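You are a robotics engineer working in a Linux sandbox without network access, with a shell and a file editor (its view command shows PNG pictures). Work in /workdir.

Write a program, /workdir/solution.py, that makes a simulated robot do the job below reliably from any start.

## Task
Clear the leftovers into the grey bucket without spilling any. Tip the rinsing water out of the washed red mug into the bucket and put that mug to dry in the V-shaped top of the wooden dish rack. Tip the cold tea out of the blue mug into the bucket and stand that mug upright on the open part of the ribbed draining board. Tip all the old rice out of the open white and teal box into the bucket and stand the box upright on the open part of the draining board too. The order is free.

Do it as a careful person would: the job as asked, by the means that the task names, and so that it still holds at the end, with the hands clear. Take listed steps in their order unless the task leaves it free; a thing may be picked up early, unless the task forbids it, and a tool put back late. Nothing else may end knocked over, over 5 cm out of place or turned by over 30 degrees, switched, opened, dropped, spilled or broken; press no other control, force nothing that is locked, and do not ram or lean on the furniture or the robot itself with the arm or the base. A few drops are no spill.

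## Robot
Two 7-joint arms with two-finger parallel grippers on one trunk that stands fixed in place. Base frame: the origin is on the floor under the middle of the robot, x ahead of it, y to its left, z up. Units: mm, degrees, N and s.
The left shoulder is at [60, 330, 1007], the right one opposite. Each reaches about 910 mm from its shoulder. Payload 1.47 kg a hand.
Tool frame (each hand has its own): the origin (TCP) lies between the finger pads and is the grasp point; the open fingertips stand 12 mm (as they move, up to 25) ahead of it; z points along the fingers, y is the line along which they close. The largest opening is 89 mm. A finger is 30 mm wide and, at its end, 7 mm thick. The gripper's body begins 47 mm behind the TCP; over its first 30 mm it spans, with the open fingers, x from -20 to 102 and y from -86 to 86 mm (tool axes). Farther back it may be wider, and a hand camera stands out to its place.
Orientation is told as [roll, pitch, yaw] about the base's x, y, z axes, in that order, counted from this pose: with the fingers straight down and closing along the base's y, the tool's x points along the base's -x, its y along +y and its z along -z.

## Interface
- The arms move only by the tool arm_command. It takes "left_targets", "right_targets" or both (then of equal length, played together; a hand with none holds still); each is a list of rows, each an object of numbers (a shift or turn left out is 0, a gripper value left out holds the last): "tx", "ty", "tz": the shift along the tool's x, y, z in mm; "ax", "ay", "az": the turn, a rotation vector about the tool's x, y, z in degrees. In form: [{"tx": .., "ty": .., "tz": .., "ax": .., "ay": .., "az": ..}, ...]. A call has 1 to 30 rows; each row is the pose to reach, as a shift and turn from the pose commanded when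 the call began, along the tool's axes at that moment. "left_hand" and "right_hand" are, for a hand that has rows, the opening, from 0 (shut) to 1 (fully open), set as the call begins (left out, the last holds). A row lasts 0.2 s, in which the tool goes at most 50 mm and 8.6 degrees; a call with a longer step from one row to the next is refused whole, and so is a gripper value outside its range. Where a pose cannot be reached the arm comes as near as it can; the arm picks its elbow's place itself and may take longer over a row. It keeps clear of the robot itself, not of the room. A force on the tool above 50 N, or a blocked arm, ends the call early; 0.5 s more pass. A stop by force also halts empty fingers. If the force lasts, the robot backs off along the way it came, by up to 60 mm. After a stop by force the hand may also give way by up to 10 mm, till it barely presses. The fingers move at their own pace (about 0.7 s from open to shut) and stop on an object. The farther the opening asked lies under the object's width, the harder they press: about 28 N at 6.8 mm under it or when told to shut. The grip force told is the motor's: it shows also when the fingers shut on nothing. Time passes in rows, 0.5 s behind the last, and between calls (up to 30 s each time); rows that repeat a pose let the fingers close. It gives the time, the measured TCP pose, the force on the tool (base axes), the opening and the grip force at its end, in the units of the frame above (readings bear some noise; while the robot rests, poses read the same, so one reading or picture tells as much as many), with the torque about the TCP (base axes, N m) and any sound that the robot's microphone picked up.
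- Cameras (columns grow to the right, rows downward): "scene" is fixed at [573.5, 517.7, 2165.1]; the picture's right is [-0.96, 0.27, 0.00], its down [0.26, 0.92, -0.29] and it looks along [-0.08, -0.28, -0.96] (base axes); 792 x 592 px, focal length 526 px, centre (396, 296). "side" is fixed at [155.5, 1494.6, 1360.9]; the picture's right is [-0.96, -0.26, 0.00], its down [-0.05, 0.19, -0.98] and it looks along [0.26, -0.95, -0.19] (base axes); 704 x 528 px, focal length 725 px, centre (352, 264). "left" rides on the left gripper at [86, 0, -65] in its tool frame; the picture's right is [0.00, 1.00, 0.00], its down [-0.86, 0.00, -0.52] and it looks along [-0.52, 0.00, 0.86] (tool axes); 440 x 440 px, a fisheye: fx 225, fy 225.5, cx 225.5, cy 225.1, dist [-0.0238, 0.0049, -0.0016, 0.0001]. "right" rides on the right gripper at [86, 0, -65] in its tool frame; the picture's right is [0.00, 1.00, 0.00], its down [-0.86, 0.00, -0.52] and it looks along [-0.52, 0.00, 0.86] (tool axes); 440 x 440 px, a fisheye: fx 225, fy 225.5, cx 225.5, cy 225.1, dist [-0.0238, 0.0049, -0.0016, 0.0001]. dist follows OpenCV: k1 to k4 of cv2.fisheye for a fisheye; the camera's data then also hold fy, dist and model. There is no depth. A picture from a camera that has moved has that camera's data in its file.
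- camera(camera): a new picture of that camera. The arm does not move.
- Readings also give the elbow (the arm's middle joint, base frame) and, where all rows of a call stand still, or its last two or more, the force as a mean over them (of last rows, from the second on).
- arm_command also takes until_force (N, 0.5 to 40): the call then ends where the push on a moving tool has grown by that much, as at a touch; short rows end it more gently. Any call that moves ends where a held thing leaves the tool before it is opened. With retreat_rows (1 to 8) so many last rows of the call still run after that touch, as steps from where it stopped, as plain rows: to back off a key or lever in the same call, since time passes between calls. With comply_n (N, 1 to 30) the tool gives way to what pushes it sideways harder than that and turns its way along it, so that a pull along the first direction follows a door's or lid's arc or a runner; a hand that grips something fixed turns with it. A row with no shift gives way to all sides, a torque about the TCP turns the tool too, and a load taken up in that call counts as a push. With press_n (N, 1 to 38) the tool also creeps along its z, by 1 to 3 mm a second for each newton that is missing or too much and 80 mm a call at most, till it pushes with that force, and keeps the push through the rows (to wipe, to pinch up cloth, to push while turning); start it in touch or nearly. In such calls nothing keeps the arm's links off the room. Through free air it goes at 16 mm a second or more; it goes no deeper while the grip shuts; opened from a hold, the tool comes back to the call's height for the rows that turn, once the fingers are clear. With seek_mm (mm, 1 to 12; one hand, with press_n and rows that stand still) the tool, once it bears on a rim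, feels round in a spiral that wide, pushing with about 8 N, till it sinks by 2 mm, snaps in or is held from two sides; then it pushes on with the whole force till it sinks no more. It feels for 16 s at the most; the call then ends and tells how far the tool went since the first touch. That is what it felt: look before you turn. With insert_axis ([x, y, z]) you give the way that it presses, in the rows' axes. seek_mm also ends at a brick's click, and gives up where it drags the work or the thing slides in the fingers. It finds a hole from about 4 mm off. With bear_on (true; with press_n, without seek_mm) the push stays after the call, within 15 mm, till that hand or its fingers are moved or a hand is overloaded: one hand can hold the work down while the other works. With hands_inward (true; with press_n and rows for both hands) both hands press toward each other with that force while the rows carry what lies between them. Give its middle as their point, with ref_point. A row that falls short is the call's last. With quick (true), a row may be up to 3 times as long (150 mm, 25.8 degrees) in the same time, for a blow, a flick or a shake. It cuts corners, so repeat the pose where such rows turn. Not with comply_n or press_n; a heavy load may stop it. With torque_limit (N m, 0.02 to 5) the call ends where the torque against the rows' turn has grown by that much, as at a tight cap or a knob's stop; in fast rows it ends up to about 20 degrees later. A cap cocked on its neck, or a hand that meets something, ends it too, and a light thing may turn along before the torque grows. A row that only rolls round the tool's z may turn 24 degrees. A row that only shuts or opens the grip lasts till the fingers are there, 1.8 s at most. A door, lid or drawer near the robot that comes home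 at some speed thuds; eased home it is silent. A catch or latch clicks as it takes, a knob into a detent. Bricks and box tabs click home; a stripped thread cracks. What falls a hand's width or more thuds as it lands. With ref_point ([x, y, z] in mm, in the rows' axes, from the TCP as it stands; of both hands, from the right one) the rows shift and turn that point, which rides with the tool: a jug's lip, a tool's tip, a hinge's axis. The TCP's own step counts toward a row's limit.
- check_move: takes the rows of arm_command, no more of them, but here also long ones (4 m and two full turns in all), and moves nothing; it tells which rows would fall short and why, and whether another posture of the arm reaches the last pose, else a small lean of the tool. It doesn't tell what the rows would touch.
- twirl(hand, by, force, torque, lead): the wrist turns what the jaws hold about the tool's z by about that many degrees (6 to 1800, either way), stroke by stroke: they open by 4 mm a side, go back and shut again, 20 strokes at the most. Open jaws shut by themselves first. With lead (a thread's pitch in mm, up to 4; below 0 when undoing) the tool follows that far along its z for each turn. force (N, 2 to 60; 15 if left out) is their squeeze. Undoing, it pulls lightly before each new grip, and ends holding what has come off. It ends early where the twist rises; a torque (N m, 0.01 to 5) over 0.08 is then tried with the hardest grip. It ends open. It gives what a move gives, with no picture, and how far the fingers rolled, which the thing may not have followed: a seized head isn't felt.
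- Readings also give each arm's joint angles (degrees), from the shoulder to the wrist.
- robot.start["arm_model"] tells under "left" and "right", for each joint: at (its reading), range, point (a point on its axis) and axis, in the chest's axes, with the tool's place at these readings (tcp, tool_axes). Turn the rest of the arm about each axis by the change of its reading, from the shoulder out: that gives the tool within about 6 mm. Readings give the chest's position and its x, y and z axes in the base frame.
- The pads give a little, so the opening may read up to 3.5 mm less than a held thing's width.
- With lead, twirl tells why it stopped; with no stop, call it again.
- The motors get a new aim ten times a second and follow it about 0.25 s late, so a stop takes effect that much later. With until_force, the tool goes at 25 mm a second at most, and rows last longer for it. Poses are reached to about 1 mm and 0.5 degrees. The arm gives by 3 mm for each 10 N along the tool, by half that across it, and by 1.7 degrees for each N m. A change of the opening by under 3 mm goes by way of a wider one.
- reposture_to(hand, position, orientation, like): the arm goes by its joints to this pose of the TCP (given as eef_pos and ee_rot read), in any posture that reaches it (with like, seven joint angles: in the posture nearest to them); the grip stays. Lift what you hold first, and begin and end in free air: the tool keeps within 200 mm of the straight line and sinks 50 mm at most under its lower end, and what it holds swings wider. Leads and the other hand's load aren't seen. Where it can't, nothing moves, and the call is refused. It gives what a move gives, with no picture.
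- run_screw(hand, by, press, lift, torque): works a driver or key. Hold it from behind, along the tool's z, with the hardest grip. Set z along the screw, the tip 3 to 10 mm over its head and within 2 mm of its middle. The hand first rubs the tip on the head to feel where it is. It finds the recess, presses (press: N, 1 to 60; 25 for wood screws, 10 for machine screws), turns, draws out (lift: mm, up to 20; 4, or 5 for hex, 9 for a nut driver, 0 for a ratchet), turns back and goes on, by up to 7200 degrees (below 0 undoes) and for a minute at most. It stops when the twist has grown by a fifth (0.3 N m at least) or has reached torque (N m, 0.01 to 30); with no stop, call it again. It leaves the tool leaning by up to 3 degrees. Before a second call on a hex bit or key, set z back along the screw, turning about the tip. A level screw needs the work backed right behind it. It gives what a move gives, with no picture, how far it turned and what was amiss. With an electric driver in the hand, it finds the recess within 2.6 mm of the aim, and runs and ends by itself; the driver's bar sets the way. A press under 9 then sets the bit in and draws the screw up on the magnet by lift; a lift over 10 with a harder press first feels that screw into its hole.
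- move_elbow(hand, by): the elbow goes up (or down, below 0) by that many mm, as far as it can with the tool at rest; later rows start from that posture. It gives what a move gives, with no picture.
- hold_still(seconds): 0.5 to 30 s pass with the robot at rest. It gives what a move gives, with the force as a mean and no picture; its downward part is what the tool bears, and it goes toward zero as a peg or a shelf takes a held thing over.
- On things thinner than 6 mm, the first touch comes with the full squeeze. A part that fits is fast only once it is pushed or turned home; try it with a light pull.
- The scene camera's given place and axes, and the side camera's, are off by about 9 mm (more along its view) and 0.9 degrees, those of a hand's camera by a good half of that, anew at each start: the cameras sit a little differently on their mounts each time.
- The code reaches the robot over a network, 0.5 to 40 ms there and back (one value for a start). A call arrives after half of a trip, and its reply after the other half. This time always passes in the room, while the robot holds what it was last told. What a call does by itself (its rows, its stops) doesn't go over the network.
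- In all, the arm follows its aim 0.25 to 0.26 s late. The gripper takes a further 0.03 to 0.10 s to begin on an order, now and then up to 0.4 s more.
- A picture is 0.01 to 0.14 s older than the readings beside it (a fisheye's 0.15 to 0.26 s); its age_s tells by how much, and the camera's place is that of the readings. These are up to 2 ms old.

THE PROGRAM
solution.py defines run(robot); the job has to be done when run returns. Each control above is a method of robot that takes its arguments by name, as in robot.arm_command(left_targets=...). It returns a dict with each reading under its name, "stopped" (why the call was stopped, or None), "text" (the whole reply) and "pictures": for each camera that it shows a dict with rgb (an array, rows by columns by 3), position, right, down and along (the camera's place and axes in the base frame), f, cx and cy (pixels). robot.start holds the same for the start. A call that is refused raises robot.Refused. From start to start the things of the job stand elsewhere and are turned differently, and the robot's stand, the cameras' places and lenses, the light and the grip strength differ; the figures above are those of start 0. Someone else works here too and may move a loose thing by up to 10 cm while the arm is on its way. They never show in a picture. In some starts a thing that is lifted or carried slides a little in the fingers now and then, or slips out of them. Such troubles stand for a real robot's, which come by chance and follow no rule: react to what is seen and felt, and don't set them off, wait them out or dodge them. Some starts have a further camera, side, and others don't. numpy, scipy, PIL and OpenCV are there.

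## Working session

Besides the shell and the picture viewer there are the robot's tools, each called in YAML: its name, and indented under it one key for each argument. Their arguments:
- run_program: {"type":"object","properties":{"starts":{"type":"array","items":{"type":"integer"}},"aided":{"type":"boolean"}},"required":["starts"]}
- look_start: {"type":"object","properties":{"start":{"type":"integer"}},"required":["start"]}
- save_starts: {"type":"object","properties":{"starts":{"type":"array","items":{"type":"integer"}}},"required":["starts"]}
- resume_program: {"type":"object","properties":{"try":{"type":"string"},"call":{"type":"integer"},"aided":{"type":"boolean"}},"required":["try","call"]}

Start 0 reads:
time_s: 0.0
left_eef_pos: [305.6, 244.6, 1253.0]
left_ee_rot: [0.0, 0.1, 0.0]
left_force: [0.7, -0.1, -0.8]
left_torque: [0.0, 0.0, 0.02]
left_grip_width: 88.8
left_grip_force: 0.1
left_joint angles: [65.9, -34.2, -23.1, 94.1, -14.3, 117.3, -140.1]
left_elbow: [24.6, 452.8, 1275.2]
right_eef_pos: [327.3, -451.9, 1253.0]
right_ee_rot: [0.0, 0.0, 0.0]
right_force: [0.2, -0.7, -0.2]
right_torque: [0.02, 0.01, -0.04]
right_grip_width: 88.9
right_grip_force: 0.1
right_joint angles: [-38.6, -23.9, 8.6, 90.9, 3.8, 112.8, 150.7]
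right_elbow: [8.7, -278.5, 1294.4]
chest position: [0.1, -0.2, 1007.0]
chest axes: [[1.0, -0.0002, 0.0], [0.0002, 1.0, 0.0], [0.0, 0.0, 1.0]]
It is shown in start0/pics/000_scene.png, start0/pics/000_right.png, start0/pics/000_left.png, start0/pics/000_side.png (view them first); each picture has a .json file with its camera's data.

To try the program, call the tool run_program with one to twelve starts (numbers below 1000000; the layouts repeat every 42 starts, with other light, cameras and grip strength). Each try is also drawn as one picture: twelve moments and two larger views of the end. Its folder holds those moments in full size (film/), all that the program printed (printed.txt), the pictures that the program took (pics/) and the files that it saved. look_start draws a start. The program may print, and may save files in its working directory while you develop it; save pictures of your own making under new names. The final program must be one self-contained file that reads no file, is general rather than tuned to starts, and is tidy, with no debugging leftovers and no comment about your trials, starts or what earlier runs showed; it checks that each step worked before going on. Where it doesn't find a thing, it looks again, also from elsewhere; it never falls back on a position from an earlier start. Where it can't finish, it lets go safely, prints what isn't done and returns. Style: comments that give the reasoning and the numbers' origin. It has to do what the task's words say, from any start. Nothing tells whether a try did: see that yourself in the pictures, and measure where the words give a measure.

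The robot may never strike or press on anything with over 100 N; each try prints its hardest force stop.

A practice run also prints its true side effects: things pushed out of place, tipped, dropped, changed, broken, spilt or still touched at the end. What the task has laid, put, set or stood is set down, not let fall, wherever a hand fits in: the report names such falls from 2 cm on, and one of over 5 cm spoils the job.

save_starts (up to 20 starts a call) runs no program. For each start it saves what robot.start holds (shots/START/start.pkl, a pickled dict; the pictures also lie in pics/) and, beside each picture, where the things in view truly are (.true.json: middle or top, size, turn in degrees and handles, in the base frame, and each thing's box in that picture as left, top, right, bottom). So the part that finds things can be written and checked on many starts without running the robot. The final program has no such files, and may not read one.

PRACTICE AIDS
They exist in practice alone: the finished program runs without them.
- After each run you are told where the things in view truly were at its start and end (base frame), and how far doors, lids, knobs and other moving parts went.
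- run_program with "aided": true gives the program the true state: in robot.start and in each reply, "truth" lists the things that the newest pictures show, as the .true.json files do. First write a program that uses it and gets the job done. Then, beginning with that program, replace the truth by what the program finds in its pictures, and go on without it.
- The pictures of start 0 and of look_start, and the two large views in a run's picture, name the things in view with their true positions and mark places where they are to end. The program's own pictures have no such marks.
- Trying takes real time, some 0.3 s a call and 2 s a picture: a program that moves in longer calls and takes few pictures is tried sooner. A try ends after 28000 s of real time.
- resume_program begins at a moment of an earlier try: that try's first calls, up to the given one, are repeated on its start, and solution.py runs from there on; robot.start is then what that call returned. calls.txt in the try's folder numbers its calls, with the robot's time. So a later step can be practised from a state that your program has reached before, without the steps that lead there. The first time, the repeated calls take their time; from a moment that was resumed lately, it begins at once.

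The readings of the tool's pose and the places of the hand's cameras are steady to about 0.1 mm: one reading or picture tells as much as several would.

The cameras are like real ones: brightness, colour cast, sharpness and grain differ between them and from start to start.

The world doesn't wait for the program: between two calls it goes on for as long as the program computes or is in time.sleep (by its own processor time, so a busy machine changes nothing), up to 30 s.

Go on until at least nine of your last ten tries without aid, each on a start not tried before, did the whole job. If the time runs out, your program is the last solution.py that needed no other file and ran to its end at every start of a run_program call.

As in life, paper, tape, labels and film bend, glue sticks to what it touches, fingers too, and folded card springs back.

```bash
cd /workdir; ls -laR . | head -50; cat start0/pics/*.json; nproc; free -g; python3 -c "import cv2, scipy, numpy; print(cv2.__version__, scipy.__version__, numpy.__version__)"; pip list 2>/dev/null
```

```text
.:
total 16
drwxr-xr-x  4 agent agent 4096 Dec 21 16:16 .
drwxr-xr-x 22 root  root  4096 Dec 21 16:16 ..
drwxr-xr-x  2 agent agent 4096 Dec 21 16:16 pics
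drwxr-xr-x  3 agent agent 4096 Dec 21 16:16 start0

./pics:
total 8
drwxr-xr-x 2 agent agent 4096 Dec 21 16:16 .
drwxr-xr-x 4 agent agent 4096 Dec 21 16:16 ..

./start0:
total 12
drwxr-xr-x 3 agent agent 4096 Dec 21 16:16 .
drwxr-xr-x 4 agent agent 4096 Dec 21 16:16 ..
drwxr-xr-x 2 agent agent 4096 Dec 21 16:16 pics

./start0/pics:
total 1704
drwxr-xr-x 2 agent agent   4096 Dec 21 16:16 .
drwxr-xr-x 3 agent agent   4096 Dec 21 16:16 ..
-rw-r--r-- 1 agent agent    269 Jan  1  1970 000_left.json
-rw-r--r-- 1 agent agent 256705 Jan  1  1970 000_left.png
-rw-r--r-- 1 agent agent    270 Jan  1  1970 000_right.json
-rw-r--r-- 1 agent agent 248263 Jan  1  1970 000_right.png
-rw-r--r-- 1 agent agent    196 Jan  1  1970 000_scene.json
-rw-r--r-- 1 agent agent 665588 Jan  1  1970 000_scene.png
-rw-r--r-- 1 agent agent    198 Jan  1  1970 000_side.json
-rw-r--r-- 1 agent agent 544218 Jan  1  1970 000_side.png
{"position": [219.1, 245.3, 1316.4], "right": [-0.0017, 1.0, 0.0008], "down": [0.8562, 0.001, 0.5165], "along": [0.5165, 0.0015, -0.8562], "f": 225.0, "cx": 225.5, "cy": 225.1, "fy": 225.5, "dist": [-0.0238, 0.0049, -0.0016, 0.0001], "model": "fisheye", "age_s": 0.195}{"position": [241.6, -453.0, 1318.4], "right": [-0.0012, 1.0, 0.0005], "down": [0.8557, 0.0008, 0.5174], "along": [0.5174, 0.001, -0.8557], "f": 225.0, "cx": 225.5, "cy": 225.1, "fy": 225.5, "dist": [-0.0238, 0.0049, -0.0016, 0.0001], "model": "fisheye", "age_s": 0.175}{"position": [573.5, 517.7, 2165.1], "right": [-0.9624, 0.2715, 0.0], "down": [0.2598, 0.9212, -0.2897], "along": [-0.0786, -0.2788, -0.9571], "f": 526.5, "cx": 396.0, "cy": 296.0, "age_s": 0.071}{"position": [155.5, 1494.6, 1360.9], "right": [-0.9645, -0.2642, 0.0], "down": [-0.0508, 0.1854, -0.9813], "along": [0.2592, -0.9465, -0.1922], "f": 725.3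, "cx": 352.0, "cy": 264.0, "age_s": 0.091}2
               total        used        free      shared  buff/cache   available
Mem:               3           0           3           0           0           3
Swap:              0           0           0
4.12.0 1.16.1 2.3.5
```

View /workdir/start0/pics/000_scene.png

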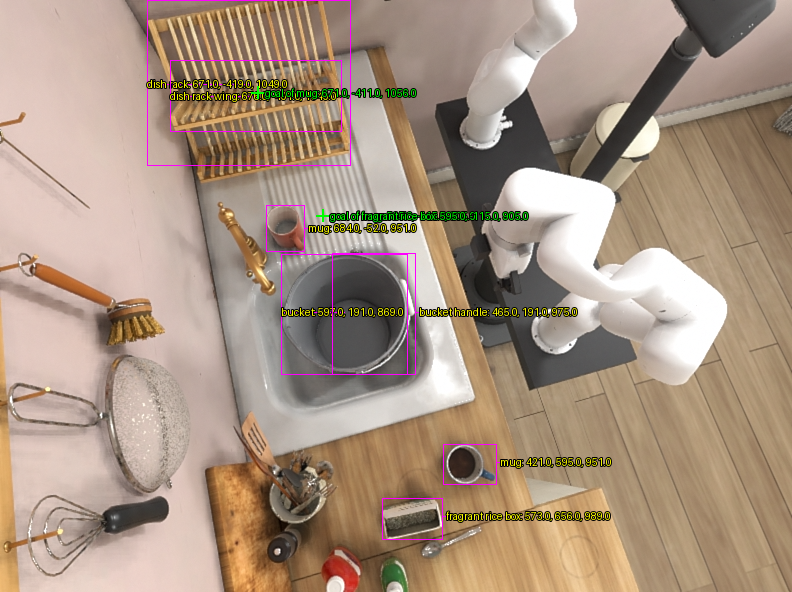

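View /workdir/start0/pics/000_side.png

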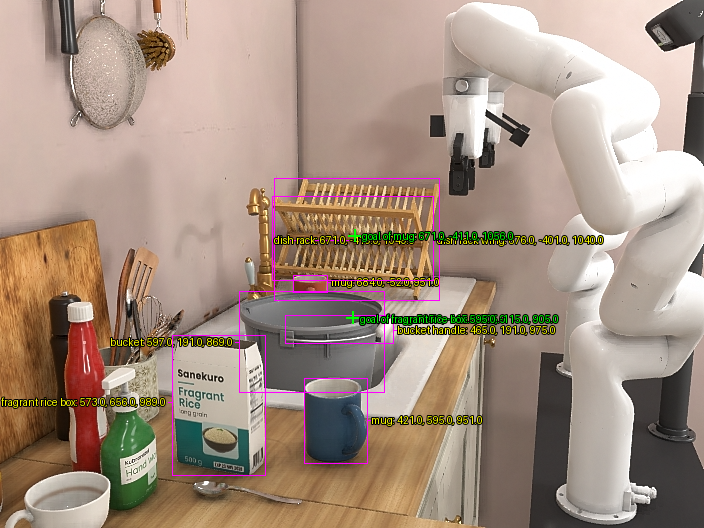

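View /workdir/start0/pics/000_left.png

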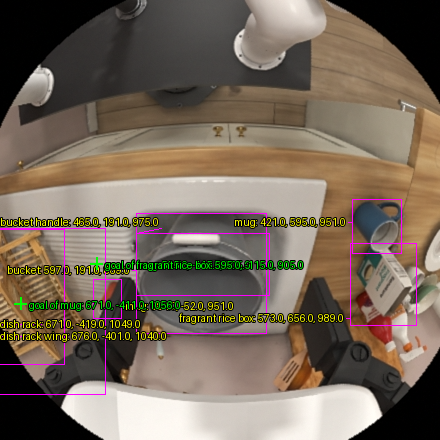

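View /workdir/start0/pics/000_right.png

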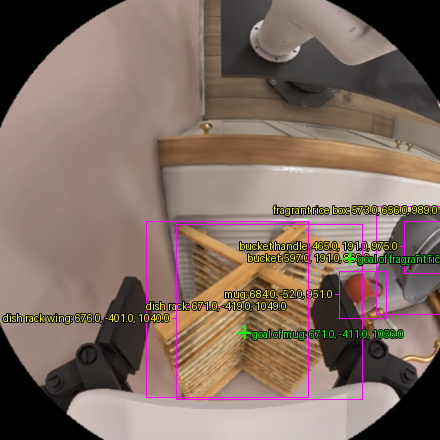

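save_starts:
  starts: [0,1,2,3,4,5,6,7,8,9,10,11,12,13,14,15,16,17,18,19]

```text
shots/0: start.pkl, pics/000_scene.true.json, pics/000_right.true.json, pics/000_left.true.json, pics/000_side.true.json
shots/1: start.pkl, pics/000_scene.true.json, pics/000_right.true.json, pics/000_left.true.json, pics/000_side.true.json
shots/2: start.pkl, pics/000_scene.true.json, pics/000_right.true.json, pics/000_left.true.json, pics/000_side.true.json
shots/3: start.pkl, pics/000_scene.true.json, pics/000_right.true.json, pics/000_left.true.json, pics/000_side.true.json
shots/4: start.pkl, pics/000_scene.true.json, pics/000_right.true.json, pics/000_left.true.json, pics/000_side.true.json
shots/5: start.pkl, pics/000_scene.true.json, pics/000_right.true.json, pics/000_left.true.json, pics/000_side.true.json
shots/6: start.pkl, pics/000_scene.true.json, pics/000_right.true.json, pics/000_left.true.json, pics/000_side.true.json
shots/7: start.pkl, pics/000_scene.true.json, pics/000_right.true.json, pics/000_left.true.json, pics/000_side.true.json
shots/8: start.pkl, pics/000_scene.true.json, pics/000_right.true.json, pics/000_left.true.json, pics/000_side.true.json
shots/9: start.pkl, pics/000_scene.true.json, pics/000_right.true.json, pics/000_left.true.json, pics/000_side.true.json
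shots/10: start.pkl, pics/000_scene.true.json, pics/000_right.true.json, pics/000_left.true.json, pics/000_side.true.json
shots/11: start.pkl, pics/000_scene.true.json, pics/000_right.true.json, pics/000_left.true.json, pics/000_side.true.json
shots/12: start.pkl, pics/000_scene.true.json, pics/000_right.true.json, pics/000_left.true.json, pics/000_side.true.json
shots/13: start.pkl, pics/000_scene.true.json, pics/000_right.true.json, pics/000_left.true.json, pics/000_side.true.json
shots/14: start.pkl, pics/000_scene.true.json, pics/000_right.true.json, pics/000_left.true.json, pics/000_side.true.json
shots/15: start.pkl, pics/000_scene.true.json, pics/000_right.true.json, pics/000_left.true.json, pics/000_side.true.json
shots/16: start.pkl, pics/000_scene.true.json, pics/000_right.true.json, pics/000_left.true.json, pics/000_side.true.json
shots/17: start.pkl, pics/000_scene.true.json, pics/000_right.true.json, pics/000_left.true.json, pics/000_side.true.json
shots/18: start.pkl, pics/000_scene.true.json, pics/000_right.true.json, pics/000_left.true.json, pics/000_side.true.json
shots/19: start.pkl, pics/000_scene.true.json, pics/000_right.true.json, pics/000_left.true.json, pics/000_side.true.json
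```

```bash
cd /workdir; ls shots/0 shots/0/pics; cat shots/0/pics/000_scene.true.json; echo; python3 -c "
import pickle
s=pickle.load(open('shots/0/start.pkl','rb'))
for k,v in s.items():
    if k=='pictures':
        for c,p in v.items(): print(c,{a:(b if a!='rgb' else b.shape) for a,b in p.items()})
    else: print(k,':',v)
"
```

```text
shots/0:
pics
start.pkl

shots/0/pics:
000_left.json
000_left.png
000_left.true.json
000_right.json
000_right.png
000_right.true.json
000_scene.json
000_scene.png
000_scene.true.json
000_side.json
000_side.png
000_side.true.json
{"time_s": 0.0, "things": [{"name": "mug", "centre": [684.0, -52.0, 951.0], "size": [116.0, 78.0, 95.0], "yaw": 111.0, "tilt": 1, "foot_top_z": [903.0, 1000.0], "handles": [[664.0, -2.0, 959.0]], "box": [266, 205, 304, 251]}, {"name": "bucket", "centre": [597.0, 191.0, 869.0], "size": [280.0, 276.0, 265.0], "yaw": -90.0, "tilt": 0, "foot_top_z": [737.0, 1002.0], "box": [281, 254, 407, 374]}, {"name": "dish rack", "top": [671.0, -411.0, 1056.0], "size": [200.0, 340.0], "yaw": -90.0}, {"name": "mug", "centre": [421.0, 595.0, 951.0], "size": [116.0, 78.0, 95.0], "yaw": 140.0, "tilt": 0, "foot_top_z": [904.0, 999.0], "handles": [[380.0, 630.0, 959.0]], "box": [443, 444, 496, 484]}, {"name": "draining board", "top": [595.0, -115.0, 905.0], "size": [200.0, 250.0], "yaw": -90.0}, {"name": "fragrant rice box", "centre": [573.0, 656.0, 989.0], "size": [115.0, 48.0, 170.0], "yaw": 176.0, "tilt": 0, "foot_top_z": [904.0, 1074.0], "box": [382, 498, 442, 539]}, {"name": "bucket handle", "centre": [465.0, 191.0, 975.0], "handles": [[451.0, 191.0, 974.0]], "moves": "turns", "axis": [0.0, -1.0, 0.0], "pivot": [597.0, 191.0, 982.0], "now": 93.0, "shut_open": [93.0, -93.0], "box": [332, 253, 415, 374]}, {"name": "dish rack",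 "centre": [671.0, -419.0, 1049.0], "size": [280.0, 412.0, 286.0], "yaw": -90.0, "tilt": 0, "foot_top_z": [906.0, 1193.0], "box": [147, 0, 350, 165]}, {"name": "dish rack wing", "centre": [676.0, -401.0, 1040.0], "handles": [[673.0, -279.0, 1133.0]], "moves": "turns", "axis": [1.0, -0.03, 0.01], "pivot": [671.0, -411.0, 1044.0], "now": -0.0, "shut_open": [72.0, 0.0], "box": [170, 60, 341, 131]}]}
stopped : None
text : time_s: 0.0
left_eef_pos: [305.6, 244.6, 1253.0]
left_ee_rot: [0.0, 0.1, 0.0]
left_force: [0.7, -0.1, -0.8]
left_torque: [0.0, 0.0, 0.02]
left_grip_width: 88.8
left_grip_force: 0.1
left_joint angles: [65.9, -34.2, -23.1, 94.1, -14.3, 117.3, -140.1]
left_elbow: [24.6, 452.8, 1275.2]
right_eef_pos: [327.3, -451.9, 1253.0]
right_ee_rot: [0.0, 0.0, 0.0]
right_force: [0.2, -0.7, -0.2]
right_torque: [0.02, 0.01, -0.04]
right_grip_width: 88.9
right_grip_force: 0.1
right_joint angles: [-38.6, -23.9, 8.6, 90.9, 3.8, 112.8, 150.7]
right_elbow: [8.7, -278.5, 1294.4]
chest position: [0.1, -0.2, 1007.0]
chest axes: [[1.0, -0.0002, 0.0], [0.0002, 1.0, 0.0], [0.0, 0.0, 1.0]]
time_s : 0.0
left_eef_pos : [305.6, 244.6, 1253.0]
left_ee_rot : [0.0, 0.1, 0.0]
left_force : [0.7, -0.1, -0.8]
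left_torque : [0.0, 0.0, 0.02]
left_grip_width : 88.8
left_grip_force : 0.1
left_joint angles : [65.9, -34.2, -23.1, 94.1, -14.3, 117.3, -140.1]
left_elbow : [24.6, 452.8, 1275.2]
right_eef_pos : [327.3, -451.9, 1253.0]
right_ee_rot : [0.0, 0.0, 0.0]
right_force : [0.2, -0.7, -0.2]
right_torque : [0.02, 0.01, -0.04]
right_grip_width : 88.9
right_grip_force : 0.1
right_joint angles : [-38.6, -23.9, 8.6, 90.9, 3.8, 112.8, 150.7]
right_elbow : [8.7, -278.5, 1294.4]
chest position : [0.1, -0.2, 1007.0]
chest axes : [[1.0, -0.0002, 0.0], [0.0002, 1.0, 0.0], [0.0, 0.0, 1.0]]
scene {'position': array([ 573.5,  517.7, 2165.1]), 'right': array([-0.9624,  0.2715,  0.    ]), 'down': array([ 0.2598,  0.9212, -0.2897]), 'along': array([-0.0786, -0.2788, -0.9571]), 'f': 526.5, 'cx': 396.0, 'cy': 296.0, 'age_s': 0.071, 'rgb': (592, 792, 3)}
right {'position': array([ 241.6, -453. , 1318.4]), 'right': array([-1.2e-03,  1.0e+00,  5.0e-04]), 'down': array([8.557e-01, 8.000e-04, 5.174e-01]), 'along': array([ 0.5174,  0.001 , -0.8557]), 'f': 225.0, 'cx': 225.5, 'cy': 225.1, 'fy': 225.5, 'dist': array([-0.0238,  0.0049, -0.0016,  0.0001]), 'model': 'fisheye', 'age_s': 0.175, 'rgb': (440, 440, 3)}
left {'position': array([ 219.1,  245.3, 1316.4]), 'right': array([-1.7e-03,  1.0e+00,  8.0e-04]), 'down': array([0.8562, 0.001 , 0.5165]), 'along': array([ 0.5165,  0.0015, -0.8562]), 'f': 225.0, 'cx': 225.5, 'cy': 225.1, 'fy': 225.5, 'dist': array([-0.0238,  0.0049, -0.0016,  0.0001]), 'model': 'fisheye', 'age_s': 0.195, 'rgb': (440, 440, 3)}
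side {'position': array([ 155.5, 1494.6, 1360.9]), 'right': array([-0.9645, -0.2642,  0.    ]), 'down': array([-0.0508,  0.1854, -0.9813]), 'along': array([ 0.2592, -0.9465, -0.1922]), 'f': 725.3, 'cx': 352.0, 'cy': 264.0, 'age_s': 0.091, 'rgb': (528, 704, 3)}
arm_model : {'left': {'at': [65.94, -34.2, -23.05, 94.06, -14.28, 117.26, -140.06], 'range': [[-175.0, 175.0], [-116.0, 118.0], [-175.0, 175.0], [-3.0, 181.0], [-175.0, 175.0], [-95.0, 178.0], [-175.0, 175.0]], 'point': [[60.0, 330.0, 0.0], [60.0, 330.0, 0.0], [-7.1, 480.4, 242.3], [27.9, 452.3, 269.5], [247.6, 293.7, 492.9], [247.6, 293.7, 492.9], [305.8, 244.9, 395.8]], 'axis': [[0.0, 0.0, -1.0], [0.9132, 0.4076, 0.0], [0.2291, -0.5133, -0.8271], [0.7082, 0.6708, -0.2201], [-0.6823, 0.5703, -0.4573], [0.6416, 0.767, -0.0008], [0.0012, 0.0001, 1.0]], 'slides': [False, False, False, False, False, False, False], 'tcp': [305.6, 244.9, 246.0], 'tool_axes': [[-1.0, -0.0004, 0.0012], [-0.0004, 1.0, -0.0001], [-0.0012, -0.0001, -1.0]]}, 'right': {'at': [-38.57, -23.92, 8.58, 90.87, 3.76, 112.77, 150.73], 'range': [[-175.0, 175.0], [-116.0, 118.0], [-175.0, 175.0], [-3.0, 181.0], [-175.0, 175.0], [-95.0, 178.0], [-175.0, 175.0]], 'point': [[60.0, -330.0, 0.0], [60.0, -330.0, 0.0], [-32.9, -255.9, 267.8], [9.1, -279.4, 288.9], [261.0, -414.7, 492.8], [261.0, -414.7, 492.8], [327.3, -451.9, 395.8]], 'axis': [[0.0, 0.0, 1.0], [0.6235, 0.7818, 0.0], [-0.317, 0.2528, 0.9141], [0.5099, 0.8581, -0.0605], [0.8044, -0.4507, 0.3871], [0.4889, 0.8724, -0.0001], [-0.0001, -0.0001, -1.0]], 'slides': [False, False, False, False, False, False, False], 'tcp': [327.3, -451.9, 246.0], 'tool_axes': [[-1.0, 0.0, 0.0001], [0.0, 1.0, -0.0001], [-0.0001, -0.0001, -1.0]]}}
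```

save_starts:
  starts: [20,21,22,23,24,25,26,27,28,29,30,31]

```text
shots/20: start.pkl, pics/000_scene.true.json, pics/000_right.true.json, pics/000_left.true.json, pics/000_side.true.json
shots/21: start.pkl, pics/000_scene.true.json, pics/000_right.true.json, pics/000_left.true.json, pics/000_side.true.json
shots/22: start.pkl, pics/000_scene.true.json, pics/000_right.true.json, pics/000_left.true.json, pics/000_side.true.json
shots/23: start.pkl, pics/000_scene.true.json, pics/000_right.true.json, pics/000_left.true.json, pics/000_side.true.json
shots/24: start.pkl, pics/000_scene.true.json, pics/000_right.true.json, pics/000_left.true.json, pics/000_side.true.json
shots/25: start.pkl, pics/000_scene.true.json, pics/000_right.true.json, pics/000_left.true.json, pics/000_side.true.json
shots/26: start.pkl, pics/000_scene.true.json, pics/000_right.true.json, pics/000_left.true.json, pics/000_side.true.json
shots/27: start.pkl, pics/000_scene.true.json, pics/000_right.true.json, pics/000_left.true.json, pics/000_side.true.json
shots/28: start.pkl, pics/000_scene.true.json, pics/000_right.true.json, pics/000_left.true.json, pics/000_side.true.json
shots/29: start.pkl, pics/000_scene.true.json, pics/000_right.true.json, pics/000_left.true.json, pics/000_side.true.json
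shots/30: start.pkl, pics/000_scene.true.json, pics/000_right.true.json, pics/000_left.true.json, pics/000_side.true.json
shots/31: start.pkl, pics/000_scene.true.json, pics/000_right.true.json, pics/000_left.true.json, pics/000_side.true.json
```

```bash
cd /workdir; cat > summ.py <<'E'
import pickle, json, glob, sys, os
import numpy as np
for s in sorted(int(d) for d in os.listdir('shots')):
    st=pickle.load(open(f'shots/{s}/start.pkl','rb'))
    seen={}
    for f in glob.glob(f'shots/{s}/pics/*.true.json'):
        for t in json.load(open(f))['things']:
            seen[(t['name'],tuple(t.get('centre',t.get('top'))))]=t
    print('==',s,[k for k in st if isinstance(st[k],dict) and k!='arm_model'], st['left_eef_pos'], st['right_eef_pos'], st['scene']['position'], st['scene']['f'], st['scene']['rgb'].shape)
    for k,t in sorted(seen.items()):
        if 'wing' in k[0] or 'handle' in k[0]: continue
        print('   ',k[0],k[1],t['size'],t['yaw'],t.get('foot_top_z'),t.get('handles',''))
E
python3 summ.py
```

```text
Traceback (most recent call last):
  File "/workdir/summ.py", line 9, in <module>
    print('==',s,[k for k in st if isinstance(st[k],dict) and k!='arm_model'], st['left_eef_pos'], st['right_eef_pos'], st['scene']['position'], st['scene']['f'], st['scene']['rgb'].shape)
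                                                                                                                        ~~^^^^^^^^^
KeyError: 'scene'
```

```bash
cd /workdir; sed -i "s/\[k for k in st if isinstance(st\[k\],dict) and k!='arm_model'\]/list(st['pictures'])/; s/st\['scene'\]/st['pictures']['scene']/g" summ.py; python3 summ.py
```

```text
== 0 ['scene', 'right', 'left', 'side'] [305.6, 244.6, 1253.0] [327.3, -451.9, 1253.0] [ 573.5  517.7 2165.1] 526.5 (592, 792, 3)
    bucket (597.0, 191.0, 869.0) [280.0, 276.0, 265.0] -90.0 [737.0, 1002.0] 
    dish rack (671.0, -419.0, 1049.0) [280.0, 412.0, 286.0] -90.0 [906.0, 1193.0] 
    dish rack (671.0, -411.0, 1056.0) [200.0, 340.0] -90.0 None 
    draining board (595.0, -115.0, 905.0) [200.0, 250.0] -90.0 None 
    fragrant rice box (573.0, 656.0, 989.0) [115.0, 48.0, 170.0] 176.0 [904.0, 1074.0] 
    mug (421.0, 595.0, 951.0) [116.0, 78.0, 95.0] 140.0 [904.0, 999.0] [[380.0, 630.0, 959.0]]
    mug (684.0, -52.0, 951.0) [116.0, 78.0, 95.0] 111.0 [903.0, 1000.0] [[664.0, -2.0, 959.0]]
== 1 ['scene', 'right', 'left', 'side'] [291.9, 132.1, 1317.7] [307.8, -88.5, 1274.9] [ 184.8  314.9 2174.4] 531.0 (592, 792, 3)
    bucket (497.0, 91.0, 869.0) [280.0, 276.0, 265.0] -90.0 [737.0, 1002.0] 
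    dish rack (571.0, -511.0, 1056.0) [200.0, 340.0] -90.0 None 
    draining board (495.0, -215.0, 905.0) [200.0, 250.0] -90.0 None 
    fragrant rice box (484.0, 487.0, 989.0) [115.0, 48.0, 170.0] 34.0 [904.0, 1074.0] 
    mug (265.0, 417.0, 951.0) [116.0, 78.0, 95.0] -164.0 [904.0, 999.0] [[213.0, 402.0, 959.0]]
    mug (502.0, -247.0, 952.0) [116.0, 78.0, 95.0] 104.0 [904.0, 1001.0] [[488.0, -195.0, 960.0]]Traceback (most recent call last):
  File "/workdir/summ.py", line 12, in <module>
    print('   ',k[0],k[1],t['size'],t['yaw'],t.get('foot_top_z'),t.get('handles',''))
                          ~^^^^^^^^
KeyError: 'size'
```

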